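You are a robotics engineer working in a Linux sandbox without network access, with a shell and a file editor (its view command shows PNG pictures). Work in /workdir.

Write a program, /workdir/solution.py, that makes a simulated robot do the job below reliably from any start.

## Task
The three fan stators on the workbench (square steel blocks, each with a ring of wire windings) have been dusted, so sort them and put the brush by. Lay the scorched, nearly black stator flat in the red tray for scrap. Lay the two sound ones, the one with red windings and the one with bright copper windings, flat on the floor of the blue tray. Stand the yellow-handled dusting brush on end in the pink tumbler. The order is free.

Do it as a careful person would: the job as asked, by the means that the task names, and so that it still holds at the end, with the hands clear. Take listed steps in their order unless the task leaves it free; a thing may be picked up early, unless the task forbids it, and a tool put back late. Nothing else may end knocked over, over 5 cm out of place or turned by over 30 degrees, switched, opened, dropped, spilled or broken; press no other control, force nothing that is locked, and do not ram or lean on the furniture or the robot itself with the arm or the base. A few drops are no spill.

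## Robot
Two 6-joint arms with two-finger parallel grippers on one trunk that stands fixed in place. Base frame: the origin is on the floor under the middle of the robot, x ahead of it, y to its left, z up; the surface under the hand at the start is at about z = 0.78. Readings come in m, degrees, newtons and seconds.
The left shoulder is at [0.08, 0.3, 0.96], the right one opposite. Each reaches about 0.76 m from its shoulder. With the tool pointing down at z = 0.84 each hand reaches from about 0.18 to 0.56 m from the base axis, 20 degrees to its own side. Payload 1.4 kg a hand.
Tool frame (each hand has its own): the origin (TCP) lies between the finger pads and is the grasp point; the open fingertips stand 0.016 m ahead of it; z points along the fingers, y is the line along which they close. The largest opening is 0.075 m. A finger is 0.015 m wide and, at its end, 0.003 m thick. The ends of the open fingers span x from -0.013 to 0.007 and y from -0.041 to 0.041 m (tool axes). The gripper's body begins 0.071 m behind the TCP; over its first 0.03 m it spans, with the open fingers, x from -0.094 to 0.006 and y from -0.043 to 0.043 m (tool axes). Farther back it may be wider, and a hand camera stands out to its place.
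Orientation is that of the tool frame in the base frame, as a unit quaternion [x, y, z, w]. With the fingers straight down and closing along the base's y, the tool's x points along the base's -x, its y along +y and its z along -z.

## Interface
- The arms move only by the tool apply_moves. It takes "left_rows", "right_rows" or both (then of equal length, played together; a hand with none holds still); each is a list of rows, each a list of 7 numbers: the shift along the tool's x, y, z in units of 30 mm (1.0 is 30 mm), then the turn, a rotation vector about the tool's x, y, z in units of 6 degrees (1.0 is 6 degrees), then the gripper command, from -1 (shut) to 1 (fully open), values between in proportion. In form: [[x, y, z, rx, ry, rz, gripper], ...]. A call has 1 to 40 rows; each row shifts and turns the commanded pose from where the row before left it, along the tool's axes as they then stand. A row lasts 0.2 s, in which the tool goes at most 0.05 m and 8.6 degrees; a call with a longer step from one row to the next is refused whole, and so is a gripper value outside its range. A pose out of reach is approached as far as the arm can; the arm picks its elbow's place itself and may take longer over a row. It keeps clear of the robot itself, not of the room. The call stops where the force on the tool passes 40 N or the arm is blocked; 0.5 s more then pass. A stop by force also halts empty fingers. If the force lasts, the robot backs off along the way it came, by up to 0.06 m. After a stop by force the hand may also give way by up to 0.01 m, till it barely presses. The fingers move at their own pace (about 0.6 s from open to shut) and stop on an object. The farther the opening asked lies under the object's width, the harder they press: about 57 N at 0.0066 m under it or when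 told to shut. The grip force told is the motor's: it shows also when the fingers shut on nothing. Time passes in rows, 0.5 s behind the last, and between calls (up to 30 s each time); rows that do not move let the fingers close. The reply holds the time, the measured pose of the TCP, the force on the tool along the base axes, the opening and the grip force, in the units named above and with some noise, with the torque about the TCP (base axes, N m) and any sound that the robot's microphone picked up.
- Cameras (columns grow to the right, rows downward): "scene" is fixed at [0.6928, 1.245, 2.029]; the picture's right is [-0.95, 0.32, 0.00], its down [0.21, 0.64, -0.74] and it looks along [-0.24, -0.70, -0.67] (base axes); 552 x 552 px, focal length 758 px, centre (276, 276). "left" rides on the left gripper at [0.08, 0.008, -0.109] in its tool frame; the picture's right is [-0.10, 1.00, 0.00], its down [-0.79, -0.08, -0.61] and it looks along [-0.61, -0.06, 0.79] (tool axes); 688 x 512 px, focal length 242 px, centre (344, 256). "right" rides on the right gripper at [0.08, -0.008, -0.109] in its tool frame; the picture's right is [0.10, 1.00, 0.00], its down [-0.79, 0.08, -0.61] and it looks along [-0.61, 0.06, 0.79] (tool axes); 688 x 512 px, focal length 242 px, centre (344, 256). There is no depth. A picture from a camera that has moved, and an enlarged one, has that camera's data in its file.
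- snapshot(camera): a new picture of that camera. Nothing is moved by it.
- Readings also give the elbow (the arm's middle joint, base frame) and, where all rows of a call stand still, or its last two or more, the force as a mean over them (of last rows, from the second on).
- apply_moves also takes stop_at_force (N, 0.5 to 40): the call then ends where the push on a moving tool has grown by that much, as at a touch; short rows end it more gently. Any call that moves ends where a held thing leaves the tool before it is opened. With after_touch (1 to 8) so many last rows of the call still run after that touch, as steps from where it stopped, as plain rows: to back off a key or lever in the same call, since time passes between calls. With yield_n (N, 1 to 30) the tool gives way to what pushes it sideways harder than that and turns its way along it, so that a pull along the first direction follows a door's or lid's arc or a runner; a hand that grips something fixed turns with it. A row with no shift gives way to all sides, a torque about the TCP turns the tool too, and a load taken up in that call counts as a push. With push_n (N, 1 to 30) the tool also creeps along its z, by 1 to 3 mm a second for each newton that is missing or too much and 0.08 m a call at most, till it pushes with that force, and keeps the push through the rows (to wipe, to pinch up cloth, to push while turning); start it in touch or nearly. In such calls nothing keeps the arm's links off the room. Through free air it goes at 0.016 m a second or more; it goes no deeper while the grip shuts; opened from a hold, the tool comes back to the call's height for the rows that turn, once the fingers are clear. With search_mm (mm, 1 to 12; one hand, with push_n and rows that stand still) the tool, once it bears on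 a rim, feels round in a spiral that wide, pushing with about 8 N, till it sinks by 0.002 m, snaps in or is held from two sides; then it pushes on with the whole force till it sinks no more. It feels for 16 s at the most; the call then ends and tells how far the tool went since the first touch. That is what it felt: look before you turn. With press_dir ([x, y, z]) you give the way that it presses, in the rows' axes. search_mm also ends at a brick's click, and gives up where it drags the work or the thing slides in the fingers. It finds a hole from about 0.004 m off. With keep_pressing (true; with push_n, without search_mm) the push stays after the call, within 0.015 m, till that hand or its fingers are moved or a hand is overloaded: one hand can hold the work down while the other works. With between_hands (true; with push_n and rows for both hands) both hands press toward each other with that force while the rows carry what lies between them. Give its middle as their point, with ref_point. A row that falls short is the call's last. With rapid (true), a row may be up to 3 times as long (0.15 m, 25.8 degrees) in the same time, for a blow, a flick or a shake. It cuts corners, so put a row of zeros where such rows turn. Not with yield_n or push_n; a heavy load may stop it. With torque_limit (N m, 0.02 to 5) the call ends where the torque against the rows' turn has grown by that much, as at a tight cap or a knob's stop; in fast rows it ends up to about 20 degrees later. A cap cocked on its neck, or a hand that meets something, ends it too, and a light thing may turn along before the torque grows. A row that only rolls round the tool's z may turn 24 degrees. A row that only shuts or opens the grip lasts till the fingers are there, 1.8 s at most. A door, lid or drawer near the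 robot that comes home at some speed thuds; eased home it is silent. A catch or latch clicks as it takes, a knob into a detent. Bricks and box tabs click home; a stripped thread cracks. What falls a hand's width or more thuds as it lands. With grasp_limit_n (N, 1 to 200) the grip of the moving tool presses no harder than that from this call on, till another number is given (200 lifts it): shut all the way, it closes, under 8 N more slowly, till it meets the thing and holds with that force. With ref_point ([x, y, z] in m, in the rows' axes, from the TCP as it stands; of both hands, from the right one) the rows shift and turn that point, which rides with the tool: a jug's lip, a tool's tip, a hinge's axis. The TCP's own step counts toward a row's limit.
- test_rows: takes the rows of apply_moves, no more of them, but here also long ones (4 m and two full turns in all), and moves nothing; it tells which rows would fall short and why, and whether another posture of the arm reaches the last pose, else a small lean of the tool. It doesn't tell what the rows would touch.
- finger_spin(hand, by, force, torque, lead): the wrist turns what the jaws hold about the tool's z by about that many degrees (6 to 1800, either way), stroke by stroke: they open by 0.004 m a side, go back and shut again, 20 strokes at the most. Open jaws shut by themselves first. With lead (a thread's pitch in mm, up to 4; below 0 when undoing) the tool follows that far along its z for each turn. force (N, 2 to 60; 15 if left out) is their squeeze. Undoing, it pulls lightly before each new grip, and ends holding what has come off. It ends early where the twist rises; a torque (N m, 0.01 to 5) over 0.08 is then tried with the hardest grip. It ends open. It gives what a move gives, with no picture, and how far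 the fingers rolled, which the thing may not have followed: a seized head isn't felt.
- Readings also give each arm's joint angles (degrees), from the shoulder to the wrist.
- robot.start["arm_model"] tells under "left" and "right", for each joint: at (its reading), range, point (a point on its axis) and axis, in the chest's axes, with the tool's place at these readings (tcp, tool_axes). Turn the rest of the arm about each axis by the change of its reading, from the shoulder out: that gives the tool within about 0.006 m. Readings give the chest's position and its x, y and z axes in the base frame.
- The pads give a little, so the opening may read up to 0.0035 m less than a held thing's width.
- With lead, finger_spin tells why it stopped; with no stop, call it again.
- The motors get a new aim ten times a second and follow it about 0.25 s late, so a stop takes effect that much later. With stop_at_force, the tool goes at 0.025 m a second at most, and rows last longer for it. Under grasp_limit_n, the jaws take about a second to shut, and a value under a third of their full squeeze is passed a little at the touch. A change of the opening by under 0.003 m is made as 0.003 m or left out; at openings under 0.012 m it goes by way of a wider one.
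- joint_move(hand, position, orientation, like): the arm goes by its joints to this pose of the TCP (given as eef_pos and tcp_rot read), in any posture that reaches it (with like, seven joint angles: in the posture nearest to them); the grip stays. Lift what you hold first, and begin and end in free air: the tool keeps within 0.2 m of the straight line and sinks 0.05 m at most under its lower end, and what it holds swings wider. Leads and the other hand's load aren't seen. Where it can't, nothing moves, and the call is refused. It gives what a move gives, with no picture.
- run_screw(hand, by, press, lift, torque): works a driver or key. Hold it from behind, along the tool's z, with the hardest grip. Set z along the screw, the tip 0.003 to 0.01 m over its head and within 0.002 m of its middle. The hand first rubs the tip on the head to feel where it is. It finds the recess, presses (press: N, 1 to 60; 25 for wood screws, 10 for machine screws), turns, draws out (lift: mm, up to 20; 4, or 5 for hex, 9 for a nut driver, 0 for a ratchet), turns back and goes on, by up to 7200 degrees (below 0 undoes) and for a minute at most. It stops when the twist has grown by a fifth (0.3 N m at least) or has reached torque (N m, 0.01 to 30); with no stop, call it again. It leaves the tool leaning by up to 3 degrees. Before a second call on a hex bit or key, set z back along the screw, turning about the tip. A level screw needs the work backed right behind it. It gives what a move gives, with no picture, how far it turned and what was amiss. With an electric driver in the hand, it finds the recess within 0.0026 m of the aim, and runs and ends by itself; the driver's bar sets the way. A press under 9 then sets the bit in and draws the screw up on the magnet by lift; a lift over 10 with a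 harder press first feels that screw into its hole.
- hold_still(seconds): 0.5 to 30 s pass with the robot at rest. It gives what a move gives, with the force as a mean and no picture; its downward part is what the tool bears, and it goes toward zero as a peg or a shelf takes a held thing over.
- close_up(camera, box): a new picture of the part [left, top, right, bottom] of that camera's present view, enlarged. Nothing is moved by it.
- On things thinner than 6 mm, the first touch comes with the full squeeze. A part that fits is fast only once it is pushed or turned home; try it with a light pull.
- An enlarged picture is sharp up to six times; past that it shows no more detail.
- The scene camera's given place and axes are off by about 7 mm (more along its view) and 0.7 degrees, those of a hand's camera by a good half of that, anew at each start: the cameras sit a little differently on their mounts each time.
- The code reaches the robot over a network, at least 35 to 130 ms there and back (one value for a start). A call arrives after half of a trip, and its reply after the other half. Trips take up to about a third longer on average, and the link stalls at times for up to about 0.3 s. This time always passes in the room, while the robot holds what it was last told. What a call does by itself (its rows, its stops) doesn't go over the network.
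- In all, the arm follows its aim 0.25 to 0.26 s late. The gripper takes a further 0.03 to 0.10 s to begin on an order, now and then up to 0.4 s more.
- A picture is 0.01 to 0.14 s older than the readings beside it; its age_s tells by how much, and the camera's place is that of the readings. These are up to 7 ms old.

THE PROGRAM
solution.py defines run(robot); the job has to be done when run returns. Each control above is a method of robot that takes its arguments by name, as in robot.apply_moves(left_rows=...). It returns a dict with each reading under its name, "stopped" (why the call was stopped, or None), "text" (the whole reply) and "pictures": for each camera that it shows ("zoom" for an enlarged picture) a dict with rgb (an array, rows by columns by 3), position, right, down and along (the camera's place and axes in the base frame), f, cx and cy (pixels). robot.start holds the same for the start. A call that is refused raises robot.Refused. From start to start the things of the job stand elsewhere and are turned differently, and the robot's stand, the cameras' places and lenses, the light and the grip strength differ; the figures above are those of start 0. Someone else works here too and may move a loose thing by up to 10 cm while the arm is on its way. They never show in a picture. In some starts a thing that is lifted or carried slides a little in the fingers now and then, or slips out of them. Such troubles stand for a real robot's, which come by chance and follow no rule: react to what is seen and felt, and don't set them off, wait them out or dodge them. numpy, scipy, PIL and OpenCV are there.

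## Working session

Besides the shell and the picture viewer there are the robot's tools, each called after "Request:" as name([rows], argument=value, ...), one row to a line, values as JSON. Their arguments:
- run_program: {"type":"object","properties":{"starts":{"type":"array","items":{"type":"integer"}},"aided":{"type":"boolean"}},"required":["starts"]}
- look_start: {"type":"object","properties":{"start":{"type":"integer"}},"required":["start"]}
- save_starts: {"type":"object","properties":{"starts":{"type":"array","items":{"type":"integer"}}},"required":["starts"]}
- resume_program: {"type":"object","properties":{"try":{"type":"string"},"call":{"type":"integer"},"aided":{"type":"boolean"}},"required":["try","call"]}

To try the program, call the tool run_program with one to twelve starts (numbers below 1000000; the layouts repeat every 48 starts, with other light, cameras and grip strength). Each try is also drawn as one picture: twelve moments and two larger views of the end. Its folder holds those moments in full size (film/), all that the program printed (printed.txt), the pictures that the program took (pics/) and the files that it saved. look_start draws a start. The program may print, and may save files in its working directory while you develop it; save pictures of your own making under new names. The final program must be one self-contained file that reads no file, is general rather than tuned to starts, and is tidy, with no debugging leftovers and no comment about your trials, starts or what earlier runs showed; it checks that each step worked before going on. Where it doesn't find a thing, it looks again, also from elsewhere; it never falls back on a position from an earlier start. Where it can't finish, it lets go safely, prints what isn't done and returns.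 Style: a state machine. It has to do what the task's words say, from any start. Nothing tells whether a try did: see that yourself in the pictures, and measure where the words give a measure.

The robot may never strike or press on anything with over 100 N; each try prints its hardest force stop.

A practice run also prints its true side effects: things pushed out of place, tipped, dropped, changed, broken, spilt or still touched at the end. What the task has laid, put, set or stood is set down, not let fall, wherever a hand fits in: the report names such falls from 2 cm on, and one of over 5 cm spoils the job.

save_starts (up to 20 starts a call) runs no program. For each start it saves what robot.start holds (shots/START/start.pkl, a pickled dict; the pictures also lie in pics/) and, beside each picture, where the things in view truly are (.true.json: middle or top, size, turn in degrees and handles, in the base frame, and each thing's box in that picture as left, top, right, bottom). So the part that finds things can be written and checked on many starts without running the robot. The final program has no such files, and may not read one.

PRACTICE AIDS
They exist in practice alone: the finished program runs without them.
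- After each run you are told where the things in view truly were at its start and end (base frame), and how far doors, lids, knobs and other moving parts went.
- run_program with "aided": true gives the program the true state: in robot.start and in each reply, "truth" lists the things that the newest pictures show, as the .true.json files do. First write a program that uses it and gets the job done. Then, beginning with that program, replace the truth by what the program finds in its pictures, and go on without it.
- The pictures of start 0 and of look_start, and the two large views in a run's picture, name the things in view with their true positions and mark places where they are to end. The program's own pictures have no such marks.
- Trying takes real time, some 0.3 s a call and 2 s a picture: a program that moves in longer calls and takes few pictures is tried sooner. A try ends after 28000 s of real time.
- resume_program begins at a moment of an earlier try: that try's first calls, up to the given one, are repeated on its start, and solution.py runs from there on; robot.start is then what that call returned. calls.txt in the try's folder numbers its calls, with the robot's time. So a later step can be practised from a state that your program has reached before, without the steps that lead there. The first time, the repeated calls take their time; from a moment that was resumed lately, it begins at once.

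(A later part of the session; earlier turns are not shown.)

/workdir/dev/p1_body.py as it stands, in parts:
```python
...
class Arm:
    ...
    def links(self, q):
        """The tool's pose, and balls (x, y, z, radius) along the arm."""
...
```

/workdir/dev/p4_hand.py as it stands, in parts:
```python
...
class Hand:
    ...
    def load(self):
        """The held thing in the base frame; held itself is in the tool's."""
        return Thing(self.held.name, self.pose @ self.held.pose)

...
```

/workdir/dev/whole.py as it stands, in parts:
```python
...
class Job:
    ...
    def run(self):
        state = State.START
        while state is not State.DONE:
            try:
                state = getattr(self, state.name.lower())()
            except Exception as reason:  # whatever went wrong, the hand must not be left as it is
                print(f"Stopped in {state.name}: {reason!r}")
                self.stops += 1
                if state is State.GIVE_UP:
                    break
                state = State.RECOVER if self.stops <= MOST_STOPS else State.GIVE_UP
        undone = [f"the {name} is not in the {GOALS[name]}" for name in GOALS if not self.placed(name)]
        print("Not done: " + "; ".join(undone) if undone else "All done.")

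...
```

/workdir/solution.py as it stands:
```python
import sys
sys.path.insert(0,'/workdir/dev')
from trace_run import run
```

```bash
cd /workdir/dev; python3 brief.py '037*' | cut -c1-330 | grep -v "^$" | awk '/^==/{p=($2~/346|265|274|275|276|277|279/)} p'
```

```text
== 037_start265
 16found5s: 27found5s: 48found7l:redtr[55,33],blutr[-6,44],redst[14,-12],brubr[12,-9]
49 scorched l 0.5 0  to red | g619 sT[-1,4,-1] t-1/-6 REL[1,-4,0] 96found5s:
96 red r 0.9 0  to blue | g599 sT[-7,-1,3] sT[-6,-1,2] t3/-6 REL[8,2,1] 146found5s:
146 copper r 0.4 10  to blue | 154REC 167found5s:
167 copper r 1.2 10  to blue | 179REC 192found5s:
192 copper r 2.4 10  to blue | g619 212fit:copper0.4 sT[-4,2,1] t1/-6 REL[7,-2,2] 234found5s:
234 brush r 2.2 -10 [39,0,12]  to tumbler | t3/-6 g252 249<STOP stopped in row 7 (right hand): the held thing left the tool; the > 249REC 263found5s: 273found5r:tumtu[-5,14],blutr[59,31],scost[-10,20],redst[-2,15],brubr[8,16]
274 brush r 3.5 -5 [37,0,11]  to tumbler | t2/-12 g252 288load[7,1,2][0,0,0]gap0.0252 294load[7,0,2][1,0,0]gap0.0252 sT[2,5,-2] t-12/-24 REL[-2,-4,-8] 322found5s: 331found4r:tumtu[-1,14],redtr[-13,4],scost[-8,16],brubr[8,17]tilt67
== 037_start274
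14 scorched l 0.5 0  to red | 18fit:scorched0.04 18sightF:scorched 18REC
30 red r 1.2 25  to blue | g601 sT[-1,2,-4] t-4/-6 REL[-4,0,0]
72 copper r 1.1 5  to blue | g617 sT[-2,5,0] sT[0,7,1] t1/-6 REL[-1,-7,1] 131found6s: 138found3r:scost[40,-552] 143found2l:brubr[6,-39] 151found4r:blutr[-11,9],scost[40,-553],copst[-10,1],brubr[18,33] 157found3l:tumtu[-28,18] 165found3r:blutr[6,-30],scost[68,-567],copst[18,-81]tilt35 171found0l:
172 scorched l 1.3 0  to red | g619 sT[3,4,3] t3/-6 REL[-1,-2,1] 228found6s: 235found3r:scost[-29,-703] 241found2l:brubr[7,-41] 249found4r:scost[-32,-737],copst[-11,4],brubr[14,26] 255found3l:tumtu[-24,14] 263found2r:blutr[9,-30],copst[44,-81] 269found0l:
270 brush l 1.1 -5 [37,0,11]  to tumbler | t2/-12 g25 sT[3,-2,-1] t-12/-24 REL[0,4,-9] 337found6s:
== 037_start275
13 scorched l 0.5 5  to red | 24REC
34 scorched l 1.3 5  to red | g618 54fit:scorched0.11 sF[-3,2,1] t1/-6 REL[6,-1,1]
72 red r 2.0 40  to blue | g598 83<STOP stopped in row 1 (right hand): the held thing left the tool; the > 83REC
93 red r 2.4 35  to blue | g598 sT[4,7,6] sT[7,5,7] t8/-12 REL[-5,-5,4]
143 copper r 3.1 40 [-16,0,4]  to blue | g62 sT[1,-6,-1] t-3/-6 REL[-4,7,1]
179 brush r 2.5 35 [27,0,12]  to None | t0/-12 g249 sT[2,2,2] t1/-12 REL[-3,-1,1]
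218 brush l 0.4 -10 [39,0,12]  to tumbler | t1/-12 g253 sT[0,0,4] t-6/-19 REL[3,-1,-9]
== 037_start276
13 scorched l 0.5 0  to red | g619 sT[-3,0,-4] t-3/-6 REL[2,3,1]
49 red r 2.2 40  to blue | g6 sT[0,2,-1] sT[0,1,-1] t1/-6 REL[2,-1,2]
97 brush l 1.1 30 [44,0,12]  to tumbler | t-4/-18 g248 sT[-2,-1,-4] t-13/-27 REL[3,-2,-9]
149 copper l 2.9 40  to None | g621 158<STOP stopped in row 8 (left hand): the held thing left the tool; the c> 158REC
173 copper l 2.7 35  to None | g62 sT[-1,4,1] t0/-6 REL[2,-4,1]
213 copper r 0.6 0  to blue | g619 sT[2,7,4] sT[3,9,7] t6/-12 REL[-1,-8,1]
== 037_start277
13 scorched l 0.5 0  to red | g618 31fit:scorched0.13 sF[-5,3,-3] t-2/-6 REL[4,-1,1]
50 brush l 1.9 5 [37,0,11]  to None | 56fit:brush-0.01 56sightF:brush 56REC
66 brush l 2.1 20 [41,0,12]  to None | t-4/-20 g249 sT[-1,-2,2] sT[-2,-2,0] t0/-11 REL[2,3,1]
106 brush l 0.4 -10 [39,0,12]  to tumbler | t3/-8 g252 sT[-4,1,-5] t-13/-24 REL[6,0,-9]
151 copper l 4.6 45 [-3,-13,26] DRAG [-21,-21] to None | g t-10/-27
178 copper l 4.6 45 [-3,-13,26] DRAG [-26,-15] to None | g t-10/-28
208 copper l 3.7 45 [-16,0,4]  to blue | g621 sT[0,3,1] t-1/-6 REL[-3,1,1]
254 red r 7.5 55 [-13,-8,19] DRAG [-116,31] to None | g t0/-19
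290 red r 3.5 45 [-9,-9,21] DRAG [-116,31] to None | g t-9/-25
323 red r 0.7 30  to blue | g6 sT[-1,1,2] sT[-2,3,0] t0/-6 REL[1,-4,1]
== 037_start279
13 scorched l 0.5 0  to red | g618 29load[-4,0,9][0,-3,0]gap0.0616 32fit:scorched0.18 sF[-5,-3,4] t4/-6 REL[8,4,1]
52 copper r 2.3 45  to blue | cal right 0.76 g619 sT[2,0,1] sT[3,-3,0] t-1/-6 REL[-4,3,1]
99 red r 2.2 40  to blue | g601 sT[2,2,1] sT[-2,-7,-4] sT[1,-3,-1] t-1/-6 REL[-1,4,1]
153 brush r 1.6 -15 [40,0,12]  to tumbler | 160fit:brush0.04 160sightF:brush 160REC
170 brush r 2.1 20 [41,0,12]  to None | t1/-12 g25 sT[0,-2,-1] t-1/-14 REL[1,1,1]
212 brush r 0.4 -5 [37,0,11]  to tumbler | t4/-10 g252 sT[5,3,1] t-8/-26 REL[-2,0,-9]
== 037_start346
13 scorched r 0.6 10  to red | g621 30fit:scorched0.0 sF[-1,2,-2] t-2/-6 REL[0,-1,1]
48 red r 1.5 0  to blue | g599 62<STOP stopped in row 12 (right hand): the held thing left the tool; the> 62REC 90found6s: 110found1r:copst[-9,16] 118found3l:tumtu[-3,16] 125found4r:scost[-10,6] 133found1l:tumtu[222,658] 155found1r:blutr[5,-22] 158found0l:
159 copper r 2.0 0  to blue | g618 173<STOP stopped in row 8 (right hand): the held thing left the tool; the > 173REC 211found6s: 232found1r: 239found3l:tumtu[-3,13] 249found4r:copst[29,-3] 256found1l:tumtu[256,671] 279found4r:blutr[6,-22],redst[-2,-154],scost[-140,-341]tilt24,copst[32,-7] 282found0l:
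283 brush r 0.5 -10 [39,0,12]  to tumbler | 299<STOP stopped in row 6 (right hand): the force on the tool passed its l> 299REC 327found6s:
327 copper r 2.8 0  to blue | g618 sT[6,0,2] sT[6,-4,4] t4/-6 REL[-4,2,1] 388found6s:
388 brush r 1.3 -10 [39,0,12]  to tumbler | 402<force [-0.  1. 26.] q [-15.  11.   0. 137.  44.  85.  20.]> 403<force [-2.  2. 27.] q [-15.  11.   0. 137.  44.  85.  20.]> 404<force [-1.  3. 29.] q [-15.  11.   0. 137.  44.  85.  20.]> 405<STOP stopped in row 4 (right hand): the force on the tool passed its l> 405REC 433found6s:
433 brush r 2.4 -15 [40,0,12]  to tumbler | 441<force [-0.  2. 26.] q [-17.  15.   0. 132.  49.  82.  19.]> 442<force [ 1.  0. 28.] q [-16.  15.   0. 133.  49.  82.  19.]> 443<force [-0.  2. 27.] q [-17.  15.   0. 132.  49.  82.  18.]> 445<force [ 2.  2. 30.] q [-18.  15.   0. 133.  49.  82.  16.]> 446<force [ 2.  5. 29.] q [-18
477 brush r 3.1 -10 [39,0,12]  to tumbler | 491<STOP stopped in row 6 (right hand): the force on the tool passed its l> 491REC 518found6s:
518 brush r 3.9 -15 [40,0,12]  to tumbler | 527<force [ 4. -1. 27.] q [-15.  16.   0. 131.  50.  83.  20.]> 528<force [ 2.  1. 27.] q [-16.  16.   0. 132.  50.  83.  19.]> 530<force [ 4.  6. 28.] q [-17.  15.   0. 133.  49.  82.  17.]> 531<force [ 2.  7. 28.] q [-18.  16.   0. 132.  49.  82.  17.]> 532<force [ 2.  8. 30.] q [-18
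562 brush r 4.2 -20 [41,0,12]  to None | 569<force [ 1.  0. 26.] q [-16.  20.   0. 128.  55.  80.  18.]> 570<force [ 2.  2. 26.] q [-17.  20.   0. 128.  55.  81.  17.]> 572settleF[6,-1,-13][-4,-1,0] 572REC 600found6s:
600 brush r 4.6 -20 [41,0,12]  to None | 607<force [-1.  0. 28.] q [-17.  20.   0. 128.  54.  80.  17.]> 608<force [ 0.  2. 25.] q [-18.  20.   0. 128.  55.  81.  16.]> 610settleF[6,-2,-14][-4,-1,-1] 610REC 637found6s:
637 brush r 6.2 -10 [39,0,12]  to tumbler | 649<force [-3.  1. 26.] q [-15.  11.   0. 136.  45.  85.  21.]> 650<STOP stopped in row 5 (right hand): the force on the tool passed its l> 650REC 677found6s:
```

View /workdir/runs/037_start346/film.png

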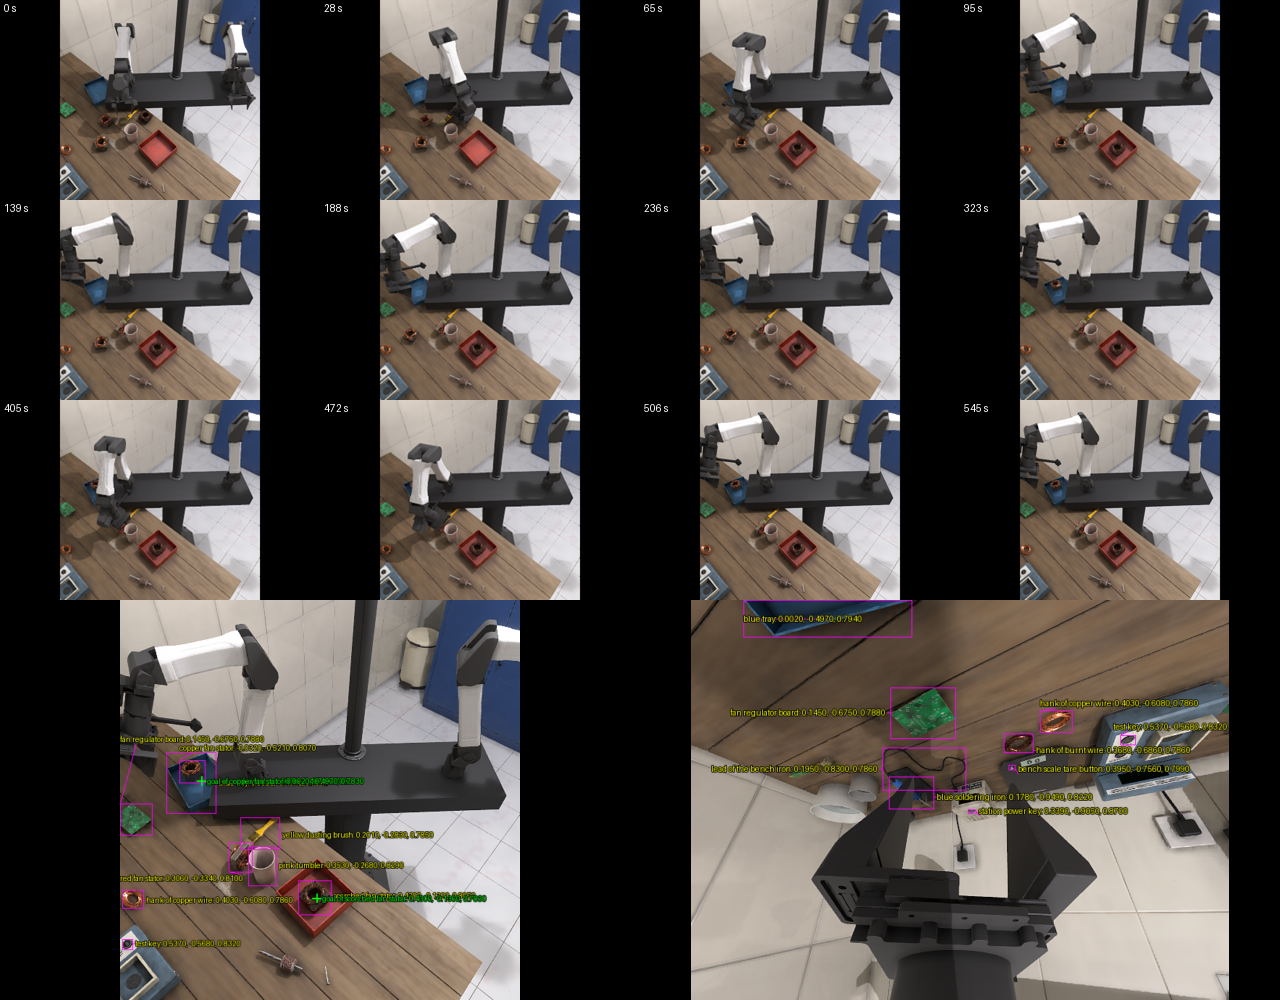

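```bash
cd /workdir/dev; awk '($1>=56 && $1<=64) || ($1>=168 && $1<=175)' /workdir/runs/037_start346/trace.txt | grep -v "fit " | cut -c1-200; python3 - <<'E'
import pickle,numpy as np,whole as W
a=W.Arm(-1)
for r,spans in(('037_start346',[(56,64),(168,175)]),('035_start298',[(66,73)]),('035_start250',[(60,68)])):
  F=pickle.load(open(f'/workdir/runs/{r}/forces.pkl','rb'))
  for f in F:
    if any(lo<=f[0]<=hi for lo,hi in spans):
        q=np.array(f[3]);qq=np.radians([q[0],q[1],q[3],q[4],90-q[5],-q[6]])
        P=[a.links(qq*[s,1,1,1,t,1])[0].p for s in(1,-1) for t in(1,-1)]
        print(r,f[0],f[1],np.round(f[2]),np.round(q),np.round(P[2]*1e3),np.round(P[3]*1e3))
E
grep -h "left the tool" /workdir/runs/0*/printed.txt | sed 's/Stopped in //; s/: Stopped(.stopped in//; s/(.* hand).*//' | sort | uniq -c
```

```text
 56  63.1 GRASP
 59  67.3   gap 0.0599
 59  67.3 LIFT
 60  69.5   settle True [6,-3,-8][-1,-1,0] trim [-3,0,15][0,0,0]
 60  69.5 CARRY
 61  69.5   load True [0,0,0][0,0,0] gap 0.0599 tr [0,-2,0]
 62  73.0   STOP stopped in row 12 (right hand): the held thing left the tool; the commanded pose is now the measured
 62  73.0 RECOVER
 63  74.7 SURVEY
169 159.0   gap 0.0618
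169 159.0 LIFT
171 161.9 CARRY
172 161.9   load True [0,0,0][0,0,0] gap 0.0618 tr [2,-2,0]
173 165.2   STOP stopped in row 8 (right hand): the held thing left the tool; the commanded pose is now the measured 
173 165.2 RECOVER
174 166.9 SURVEY
037_start346 56 approach [-3.  1. -2.] [-23.  -1.   0. 140.  41.  92. -91.] [ 250. -177.  836.] [ 246. -169.  838.]
037_start346 57 grasp [-1.  0.  3.] [-23.   6.   0. 143.  31.  92. -91.] [ 254. -174.  803.] [ 250. -166.  805.]
037_start346 58 grasp [ 2. -0.  1.] [-23.   6.   0. 144.  31.  91. -91.] [ 249. -176.  801.] [ 245. -168.  803.]
037_start346 59 grasp [-2.  1.  1.] [-23.   6.   0. 144.  31.  91. -91.] [ 248. -176.  800.] [ 245. -169.  803.]
037_start346 60 lift [-1. -1. -7.] [-23.  -3.   0. 137.  48.  91. -91.] [ 242. -179.  854.] [ 239. -172.  856.]
037_start346 62 carry [-1.  2.  0.] [-51.  -1.   0. 130.  41.  83. -68.] [181. -58. 880.] [212. -82. 870.]
037_start346 63 recover [ 1.  1. -3.] [-51.  -5.   0. 121.  56.  83. -68.] [179. -61. 935.] [209. -84. 926.]
037_start346 64 survey [ 0. -0. -1.] [-70. -14.   0. 105.  65.  90.  -0.] [ 150.  -55. 1036.] [ 151.  -55. 1036.]
037_start346 168 grasp [ 2. -0.  1.] [-18.  34.   0. 102.  42.  91. -27.] [ 386. -174.  802.] [ 385. -169.  802.]
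037_start346 169 grasp [-2.  2.  2.] [-18.  34.   0. 102.  42.  91. -27.] [ 386. -174.  802.] [ 385. -169.  802.]
037_start346 170 lift [-0.  1. -7.] [-18.  31.   0.  97.  53.  91. -27.] [ 381. -174.  846.] [ 380. -170.  847.]
037_start346 171 lift [ 3.  0. -5.] [-18.  29.   0.  97.  52.  90. -27.] [ 388. -171.  852.] [ 387. -168.  852.]
037_start346 173 carry [-1. -0. -1.] [-44.  22.   0. 104.  51.  88. -18.] [281. -64. 868.] [288. -71. 868.]
037_start346 174 recover [ 0.  0. -2.] [-44.  19.   0.  95.  64.  88. -18.] [280. -65. 923.] [287. -72. 922.]
037_start346 175 survey [ 2. -4.  4.] [-70. -14.   0. 104.  65.  90.   0.] [ 152.  -56. 1039.] [ 151.  -56. 1039.]
035_start298 66 grasp [ 1. -0.  2.] [-23.   5.   0. 144.  30.  91. -92.] [ 246. -174.  801.] [ 245. -170.  803.]
035_start298 67 grasp [ 1. -0.  1.] [-24.   5.   0. 144.  31.  91. -92.] [ 246. -173.  801.] [ 244. -170.  803.]
035_start298 68 lift [ 1. -0. -6.] [-24.  -5.   0. 138.  49.  90. -92.] [ 239. -176.  860.] [ 238. -173.  861.]
035_start298 69 lift [ 1. -1.  0.] [-23.  -3.   0. 138.  44.  90. -91.] [ 252. -171.  854.] [ 250. -168.  854.]
035_start298 71 carry [-0.  1.  0.] [-42.  -1.   0. 134.  37.  89. -70.] [223. -93. 861.] [226. -96. 859.]
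035_start298 72 recover [ 1. -0. -2.] [-42.  -6.   0. 125.  52.  89. -70.] [222. -94. 916.] [225. -97. 915.]
035_start298 73 survey [-0.  1. -4.] [-70. -14.   0. 105.  65.  90.  -0.] [ 150.  -55. 1037.] [ 150.  -55. 1037.]
035_start250 61 grasp [-2.  1.  1.] [-23.   5.   0. 144.  31.  91. -91.] [ 251. -177.  803.] [ 248. -170.  805.]
035_start250 62 grasp [0. 0. 2.] [-23.   5.   0. 144.  31.  91. -91.] [ 249. -176.  802.] [ 246. -170.  804.]
035_start250 63 grasp [0. 1. 0.] [-23.   5.   0. 144.  31.  91. -92.] [ 247. -176.  801.] [ 245. -171.  803.]
035_start250 64 lift [ 1. -0. -6.] [-23.  -4.   0. 138.  47.  91. -92.] [ 240. -178.  854.] [ 239. -175.  855.]
035_start250 66 carry [ 1.  2. -4.] [-118.    6.    0.  125.   48.   91.   31.] [-30. -79. 866.] [-33. -80. 865.]
      1    STOP stopped in row 5 
      1    STOP stopped in row 6 
      1    STOP stopped in row 8 
      1 CARRY row 10 
      1 CARRY row 12 
      1 CARRY row 6 
      2 CARRY row 7 
      3 CARRY row 8 
      1 CARRY row 9 
      1 CARRY: stopped in row 9 
      1 GRASP: stopped in row 4 
      1 GRASP: stopped in row 7 
      1 LIFT row 1 
      1 LIFT row 2 
      1 LIFT row 6 
      3 LIFT row 7 
      8 LIFT row 8 
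      2 LIFT row 9 
```

```bash
cd /workdir/dev; ls; cat mode.txt; wc -l p*.py; cat build.py
```

```text
__pycache__
brief.py
build.py
camfix.pkl
common.py
e1.py
e2.py
e3.py
e4.py
e5.py
e6.py
ed.py
exp1.py
feat0.py
fits.py
kin.py
kin2.py
mode.txt
mont.py
p1_body.py
p2_vision.py
p3_survey.py
p4_hand.py
p5_plan.py
p6_job.py
probe1.py
probe2.py
probe3.py
rt.py
show.py
t1.py
t10.py
t11.py
t12.py
t13.py
t14.py
t15.py
t16.py
t17.py
t18.py
t19.py
t2.py
t20.py
t21.py
t22.py
t23.py
t24.py
t25.py
t26.py
t27.py
t28.py
t29.py
t3.py
t30.py
t31.py
t32.py
t33.py
t34.py
t35.py
t36.py
t37.py
t38.py
t39.py
t4.py
t40.py
t41.py
t42.py
t43.py
t44.py
t45.py
t46.py
t47.py
t48.py
t49.py
t5.py
t50.py
t51.py
t52.py
t53.py
t54.py
t55.py
t6.py
t7.py
t8.py
t9.py
tab.py
tab2.py
trace_run.py
vt.py
whole.py
all
  373 p1_body.py
  406 p2_vision.py
  230 p3_survey.py
  249 p4_hand.py
  212 p5_plan.py
  424 p6_job.py
   28 probe1.py
   14 probe2.py
   14 probe3.py
 1950 total
import sys
parts=['p1_body','p2_vision','p3_survey','p4_hand','p5_plan','p6_job']
out=''
for p in parts:
    s=open(f'/workdir/dev/{p}.py').read()
    out+=s if p==parts[0] else '\n\n'+s.split('#--\n',1)[1].lstrip('\n')
open('/workdir/dev/whole.py','w').write(out)
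if 'final' in sys.argv: open('/workdir/solution.py','w').write(out)
else: open('/workdir/solution.py','w').write("import sys\nsys.path.insert(0,'/workdir/dev')\nfrom trace_run import run\n")
print(len(out.splitlines()),'lines')
```

```bash
cd /workdir/dev; cat p6_job.py
```

```text
from p5_plan import *
#--

# ---------------------------------------------------------------- the job

GRIP_WIDTHS = {"stator": (0.055, 0.0635), "brush": (0.008, 0.034)}
MOST_TRIES = 8
MOST_AIMS = 5
MOST_STOPS = 15
MOST_SEARCHES = 2
GOOD_ENOUGH = 4.0
WORK_AREA = np.stack(grid(np.arange(0.25, 0.66, 0.08), np.arange(-0.4, 0.41, 0.1), [BENCH + 0.02]), axis=-1)
LOOKOUTS = [(0.48, 0.0), (0.42, -0.3), (0.42, 0.3), (0.12, -0.55), (0.12, 0.55)]


class State(Enum):
    START = auto()
    SURVEY = auto()
    SEARCH = auto()
    CHOOSE = auto()
    APPROACH = auto()
    DRAG = auto()
    GRASP = auto()
    LIFT = auto()
    CARRY = auto()
    AIM = auto()
    SET_DOWN = auto()
    AIM_BRUSH = auto()
    STAND_BRUSH = auto()
    RELEASE = auto()
    RECOVER = auto()
    GIVE_UP = auto()
    DONE = auto()


class Job:
    """The state machine. Each state is a method that gives the next state."""

    def __init__(self, robot):
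        self.hands = [Hand(robot, "left"), Hand(robot, "right")]
        self.scene = Camera(robot, "scene", watched=self.hands)
        self.hand = self.hands[0]  # the one at work
        self.things = {}           # where each thing was last seen
        self.clues = {}            # where a missing thing was lost from view
        self.in_view = set()       # the things that the scene camera has shown where they are
        self.laid = set()          # the things that were set down gently at their goals
        self.tries, self.failures, self.searches = Counter(), Counter(), Counter()
        self.stops = self.aims = 0
        self.overview = self.move = self.place = None
        self.chance = np.random.default_rng(0)

    def run(self):
        state = State.START
        while state is not State.DONE:
            try:
                state = getattr(self, state.name.lower())()
            except Exception as reason:  # whatever went wrong, the hand must not be left as it is
                print(f"Stopped in {state.name}: {reason!r}")
                self.stops += 1
                if state is State.GIVE_UP:
                    break
                state = State.RECOVER if self.stops <= MOST_STOPS else State.GIVE_UP
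        undone = [f"the {name} is not in the {GOALS[name]}" for name in GOALS if not self.placed(name)]
        print("Not done: " + "; ".join(undone) if undone else "All done.")

    # ---- what is known

    def others(self, *names):
        return [thing for thing in self.things.values() if thing.name not in names]

    def placed(self, name):
        container = self.things.get(GOALS[name])
        return name in self.things and bool(container) and container.holds(self.things[name])

    def forget(self, name, clue):
        self.things.pop(name, None)
        self.in_view.discard(name)
        self.clues[name] = clue

    def planner(self, name, failures, tight):
        def whim(shape):
            return 0.6 * max(failures - 1, 0) * self.chance.random(shape)

        return Planner(name, self.things, self.overview, whim, tight)

    def holding(self):
        return bool(self.hand.held) and self.hand.gap > 0.005

    # ---- finding the things

    def choose_parkings(self):
        """Keep the things in the scene camera's view; while one is missing, the whole work area."""
        points = [thing.pose.to_world(circle(8) * thing.half) for thing in self.others()]
        if len(self.things) < len(SIZES):
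            points.append(WORK_AREA)
        for hand in self.hands:
            hand.choose_parking(np.concatenate(points), self.scene.pose.p)

    def start(self):
        self.choose_parkings()
        for self.hand in self.hands:
            if self.hand.pose.p[2] < BENCH + 0.17:
                self.hand.rise(0.09, 0.04)
            self.hand.park([], BENCH + 0.1)
        return State.SURVEY

    def survey(self):
        """Look with the scene camera, and again if the arms can be parked more out of its way."""
        for _ in range(3):
            for self.hand in self.hands:
                self.hand.park(self.others())
            self.scene.calibrate()
            survey = Survey(self.scene, self.things, self.clues)
            self.overview = survey.overview
            for name in self.in_view - set(survey.found):
                self.forget(name, self.things[name].pose.p)
            self.things.update(survey.found)
            self.in_view = set(survey.found)
            self.choose_parkings()
            if all(hand.parked for hand in self.hands):
                break
        return State.SEARCH

    def search(self):
        """Look from above with the hands' cameras for what the scene camera has not shown."""
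        missing = [name for name in SIZES if name not in self.things and self.searches[name] < MOST_SEARCHES]
        self.searches.update(missing)
        clues = [self.clues[name][:2] for name in missing if name in self.clues]
        for spot in clues + LOOKOUTS:
            if all(name in self.things for name in missing):
                break
            self.hand = self.hands[int(spot[1] < 0)]
            way = np.array(spot) - self.hand.arm.base[:2]
            heading = np.degrees(np.arctan2(way[1], way[0]))
            out = np.clip(norm(way) - 0.1, 0.22, 0.5)
            lean = np.clip(np.degrees(np.arctan2(norm(way) - out + 0.11, 0.3)) - 15, 10, 45)
            self.hand.travel(self.hand.outward(heading, out, 0.04, lean), self.others(), BENCH + 0.1)
            self.hand.camera.calibrate()
            for name, thing in Survey(self.hand.camera, self.things, self.clues).found.items():
                twins = [other for other in self.others()
                         if other.kind == thing.kind and norm(other.pose.p - thing.pose.p) < 0.045]
                if not twins:
                    self.things.setdefault(name, thing)
            self.hand.park(self.others(), BENCH + 0.1)
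        self.searches -= Counter(list(self.things))
        return State.CHOOSE

    def choose(self):
        """Take the easiest thing next; go by way of the bench where the direct move is poor."""
        open_names = [name for name in GOALS
                      if name in self.things and GOALS[name] in self.things
                      and self.tries[name] < MOST_TRIES
                      and not (self.placed(name) and (name in self.laid or name == "brush"))]

        options = []
        for tight in (False, True):
            planners = [self.planner(name, self.failures[name], tight) for name in open_names]
            options = [replace(move, cost=move.cost + 0.8 * self.failures[move.name])
                       for planner in planners for move in planner.direct_moves(self.hands)]
            if all(move.cost > GOOD_ENOUGH for move in options):
                options += [move for planner in planners if not self.placed(planner.name)
                            for move in planner.detours(self.hands)]
            options = [move for move in options if np.isfinite(move.cost)]
            if options:
                break
        if not options:  # what fills a tray that is still needed gets laid anew
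            full = [GOALS[planner.name] for planner in planners if planner.goal_is_full(self.hands)]
            in_the_way = {name for name in self.laid if GOALS[name] in full}
            self.laid -= in_the_way
            return State.CHOOSE if in_the_way else State.DONE
        self.move = min(options, key=lambda move: move.cost + 1.5 * (move.name == "brush"))
        self.hand = self.move.hand
        self.tries[self.move.name] += 1
        self.failures[self.move.name] += 1  # till it has worked
        return State.APPROACH

    # ---- taking up

    def approach(self):
        """Come down over the thing in two steps, with a look after each."""
        hand, name = self.hand, self.move.name
        thing, grasp = self.things[name], self.move.pick @ self.move.grip
        hand.opening = OPENINGS[thing.kind]
        hand.travel(grasp.shifted(HOVER * UP), self.others())
        hand.camera.calibrate()
        near = 0.035 if thing.kind == "stator" else 0.025
        for height, tolerance, doubt, limit in ((HOVER, 0.006, Doubt(0.04, 0.008, 0.007, 3.0, 4.0), 0.035),
                                                (near, 0.002, Doubt(0.012, 0.002, 0.002, 1.0, 1.5), 0.014)):
            if not hand.reach(grasp.shifted(height * UP), tolerance):
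                return State.RECOVER
            seen, in_place = hand.sight(thing, self.others(name), doubt, limit)
            if not in_place:
                self.forget(name, thing.pose.p)
                if seen:
                    seen = levelled(seen, hand.pose.p)
                    self.things[name] = seen.resting(floor_at(seen.pose.p, self.others()))
                return State.RECOVER
        if not hand.settle(grasp.shifted(near * UP), 0.0015):
            return State.RECOVER
        return State.DRAG if self.move.drag else State.GRASP

    def drag(self):
        """Hook the shut fingers into a far stator's bore and draw it nearer."""
        hand, move = self.hand, self.move
        hand.grip(0.0)
        if hand.touch_down(move.pick @ move.grip, 0.008) < 0.01:
            hand.go(move.site.poses @ move.grip, 0.008)
            self.things[move.name] = Thing(move.name, move.site.poses)
            self.failures[move.name] = 0
        hand.rise(HOVER, 0.012)
        return State.SURVEY

    def grasp(self):
        hand, name = self.hand, self.move.name
        thing, grasp = self.things[name], self.move.pick @ self.move.grip
        hand.trim[2] = min(hand.trim[2], 0)
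        if thing.kind == "stator":
            hand.go(grasp, 0.008)
            if hand.pose.p[2] < grasp.p[2] + 0.02:
                hand.settle(grasp, 0.002, rounds=3)
            if hand.pose.p[2] > grasp.p[2] + 0.009:  # a finger has landed on something
                return State.RECOVER
        else:
            hand.touch_down(grasp, 0.006)  # the fingertips rest on the bench
        hand.grip(0.0)
        narrowest, widest = GRIP_WIDTHS[thing.kind]
        if not narrowest < hand.gap < widest:
            hand.grip(OPENINGS[thing.kind])
            return State.RECOVER
        hand.held = Thing(name, self.move.grip.inverse())
        self.forget(name, thing.pose.p)
        self.laid.discard(name)
        self.aims = 0
        return State.LIFT

    def lift(self):
        """Raise the thing, but first draw it out if the trunk overhangs it."""
        hand, load = self.hand, self.hand.load
        shifts = np.multiply.outer(np.arange(0, 0.07, 0.01), circle(12)).reshape(-1, 3)
        balls = np.concatenate([hand.balls(), carried(load.pose, load.balls())])
        room = clearance(carried(ORIGIN.shifted(shifts), balls), self.others())
        headroom = clearance(carried(load.pose.shifted(shifts + 0.04 * UP), load.balls()), [])
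        shift = shifts[((headroom > 0.008) & (room >= min(room[0], 0.005))).argmax()]
        start = (self.move.pick @ self.move.grip).shifted(shift)
        hand.trim[2] = 0.015 if load.kind == "stator" else 0.0
        if shift.any():
            hand.go(start.shifted(0.006 * UP), 0.008)
        in_tray = floor_at(load.pose.p, self.others()) > BENCH
        hand.reach(start.shifted((HOVER if in_tray else 0.045) * UP), 0.008, 0.012)
        return State.CARRY

    # ---- setting down

    def carry(self):
        """Choose the place for the thing as it really sits in the hand, and go over it."""
        hand, move = self.hand, self.move
        if not self.holding():
            return State.RECOVER
        hand.look_at_load()
        self.aims += 1
        planner, self.place = self.planner(move.name, self.aims - 1, tight=True), None
        if self.aims <= MOST_AIMS:
            if move.site.container:
                move.site = planner.goal_site()
            self.place = planner.best_place(hand, move.site)
        if self.place is None:
            move.site = planner.bench_site()
            self.place = planner.best_place(hand, move.site)
        if self.place is None:
            back = Thing(move.name, move.pick @ move.grip @ hand.held.pose).resting(BENCH)
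            self.place = back.pose
        over = self.tool_over(move.site.rise)
        if move.site.in_tumbler:
            hand.travel(hand.vantage(over.shifted(0.02 * UP), move.site.container), self.others())
            return State.AIM_BRUSH
        hand.travel(over, self.others())
        return State.AIM

    def tool_over(self, height):
        """The tool's pose with its load at a height over its place."""
        return (self.place @ self.hand.held.pose.inverse()).shifted(height * UP)

    def container_stays(self):
        """Look with the scene camera whether the container is where it was; note it if not."""
        container = self.move.site.container
        view = container and self.scene.view(container, 0.08, [self.hand.load])
        if view is None:
            return True
        is_round = container.kind == "tumbler"
        guesses = [container.spun(spin) for spin in ([0.0] if is_round else np.arange(-45, 46, 15.0))]
        seen, match = fit(view, guesses, Doubt(0.11, 0.005, 0, 0, 4.0))
        change = change_between(container.pose, seen.pose)
        if within(change, 0.012, np.inf if is_round else 6.0) or match < SEEN[container.kind]:
            return True
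        shift = seen.pose @ container.pose.inverse()
        for thing in self.others():
            if thing is container or thing.kind == "stator" and container.holds(thing):
                self.things[thing.name] = Thing(thing.name, shift @ thing.pose)
        return False

    def sight_container(self, doubt, limit):
        """Put the hand's error right by its own camera's look at the container; tells if it could."""
        container = self.move.site.container
        blockers = self.others(container.name) + [self.hand.load]
        return self.hand.sight(container, blockers, doubt, limit)[1]

    def sight_load(self):
        """Learn how far the load's lower end is off; tells if the scene camera shows it.

        That camera can't tell depth, so the gripped part is taken to be as far away as believed.
        """
        hand, load = self.hand, self.hand.load
        view = self.scene.view(load, 0.02, self.others())
        if view is None:
            return False
        seen, match = fit(view, [load.spun(spin) for spin in (-5, 5)],
                          Doubt(0.03, 0.008, 0.0, 1.5, 10.0), view.picture.pose.R)
        if match < SEEN_IN_HAND[load.kind]:
            return False
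        gripped = (seen.pose @ hand.held.pose.inverse()).p
        ray = unit(gripped - view.eye)
        hand.error[:3] += seen.foot - load.foot + ray * dot(hand.pose.p - gripped, ray)
        return True

    def aim(self):
        """Over the place, check the tray and the load, and line the one up with the other."""
        hand, site = self.hand, self.move.site
        hand.settle(self.tool_over(site.rise), 0.006)
        for _ in range(3 if self.aims <= MOST_AIMS else 0):
            hand.look_at_load()
            if not self.container_stays():
                return State.CARRY
            sure = not site.container or self.sight_container(Doubt(0.036, 0.007, 0.007, 2.5, 4.0), 0.045)
            sure |= self.sight_load()
            off = change_between(hand.pose, self.tool_over(site.rise))
            if not (sure and within(off, 0.045, 20.0) and hand.reach(self.tool_over(site.rise), 0.003)):
                return State.CARRY
            if within(off, 0.012, 6.0):
                break
        return State.SET_DOWN

    def set_down(self):
        hand = self.hand
        hand.reach(self.tool_over(0.02), 0.004, 0.012)
        hand.go(self.tool_over(0.0), 0.006)
        hand.trim = np.minimum(hand.trim, 0) * np.eye(6)[2]  # the floor takes over the weight
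        down = hand.touch_down(self.tool_over(0.0), 0.006) < 0.014
        if self.holding() and (down or self.aims > MOST_AIMS):
            return State.RELEASE
        return State.RECOVER

    def aim_brush(self):
        """Measure the tumbler from beside it, then line the brush up over its mouth."""
        hand, rise = self.hand, self.move.site.rise
        if not (self.container_stays() and self.sight_container(Doubt(0.06, 0.015, 0.012, 3.0, 0.0), 0.06)):
            return State.CARRY
        hand.reach(self.tool_over(rise), 0.006)
        hand.look_at_load()
        self.sight_load()
        near = within(change_between(hand.pose, self.tool_over(rise)), 0.03, 12.0)
        if near and hand.reach(self.tool_over(rise), 0.003) and self.container_stays():
            return State.STAND_BRUSH
        return State.CARRY

    def stand_brush(self):
        """Lower it by steps, see that it goes freely, and go on till the tumbler's floor is felt."""
        hand = self.hand
        hand.trim[2] = min(hand.trim[2], 0)
        for height in (0.075, 0.04):
            hand.go(self.tool_over(height), 0.012)
            free = hand.pose.p[2] < self.tool_over(height + 0.018).p[2]
            if not (free and hand.settle(self.tool_over(height), 0.004, rounds=2) and self.container_stays()):
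                return State.RECOVER
        down = hand.touch_down(self.tool_over(0.0), 0.008) < 0.025
        return State.RELEASE if down and self.holding() else State.RECOVER

    def release(self):
        """Open, draw back, and see that the thing has stayed."""
        hand, site = self.hand, self.move.site
        thing = Thing(self.move.name, self.place)
        hand.trim[2] = 0.0  # no more pressing, or the fingers would sink when they open
        hand.go(hand.pose)
        hand.held = None
        self.forget(thing.name, thing.pose.p)
        self.failures[thing.name] = 0
        if site.container:
            self.laid.add(thing.name)
        hand.grip(FULL_GAP if site.container else OPENINGS[thing.kind])
        if site.in_tumbler:
            hand.rise(0.035, 0.008)
            hand.go(hand.pose.shifted(0.05 * (UP - hand.pose.R[:, 2])), 0.015)
        else:
            hand.rise(HOVER, 0.012)
            if hand.sight(thing, self.others(), Doubt(0.018, 0.005, 0.004, 2.0, 4.0), 0.025)[1]:
                self.things[thing.name] = thing
        return State.SURVEY

    def recover(self):
        """Rise clear; go on carrying what is still held, else look afresh."""
        hand = self.hand
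        if self.holding():
            lack = BENCH + self.move.site.rise - hand.load.bottom
            hand.reach(hand.pose.shifted(max(0.02, lack) * UP), 0.008)
            return State.CARRY
        if hand.held:
            self.clues[hand.held.name], hand.held = hand.pose.p, None
        if hand.pose.p[2] < BENCH + 0.16:
            hand.rise(0.06, 0.015)
        return State.SURVEY

    def give_up(self):
        """Lower what is held till it rests, let go and rise clear."""
        hand = self.hand
        if self.holding():
            with suppress(Stopped):
                hand.go(hand.pose.shifted((BENCH - hand.load.bottom) * UP), 0.008)
        with suppress(Stopped):
            hand.grip(FULL_GAP)
            hand.rise(HOVER, 0.015)
        return State.DONE


def run(robot):
    Job(robot).run()
```

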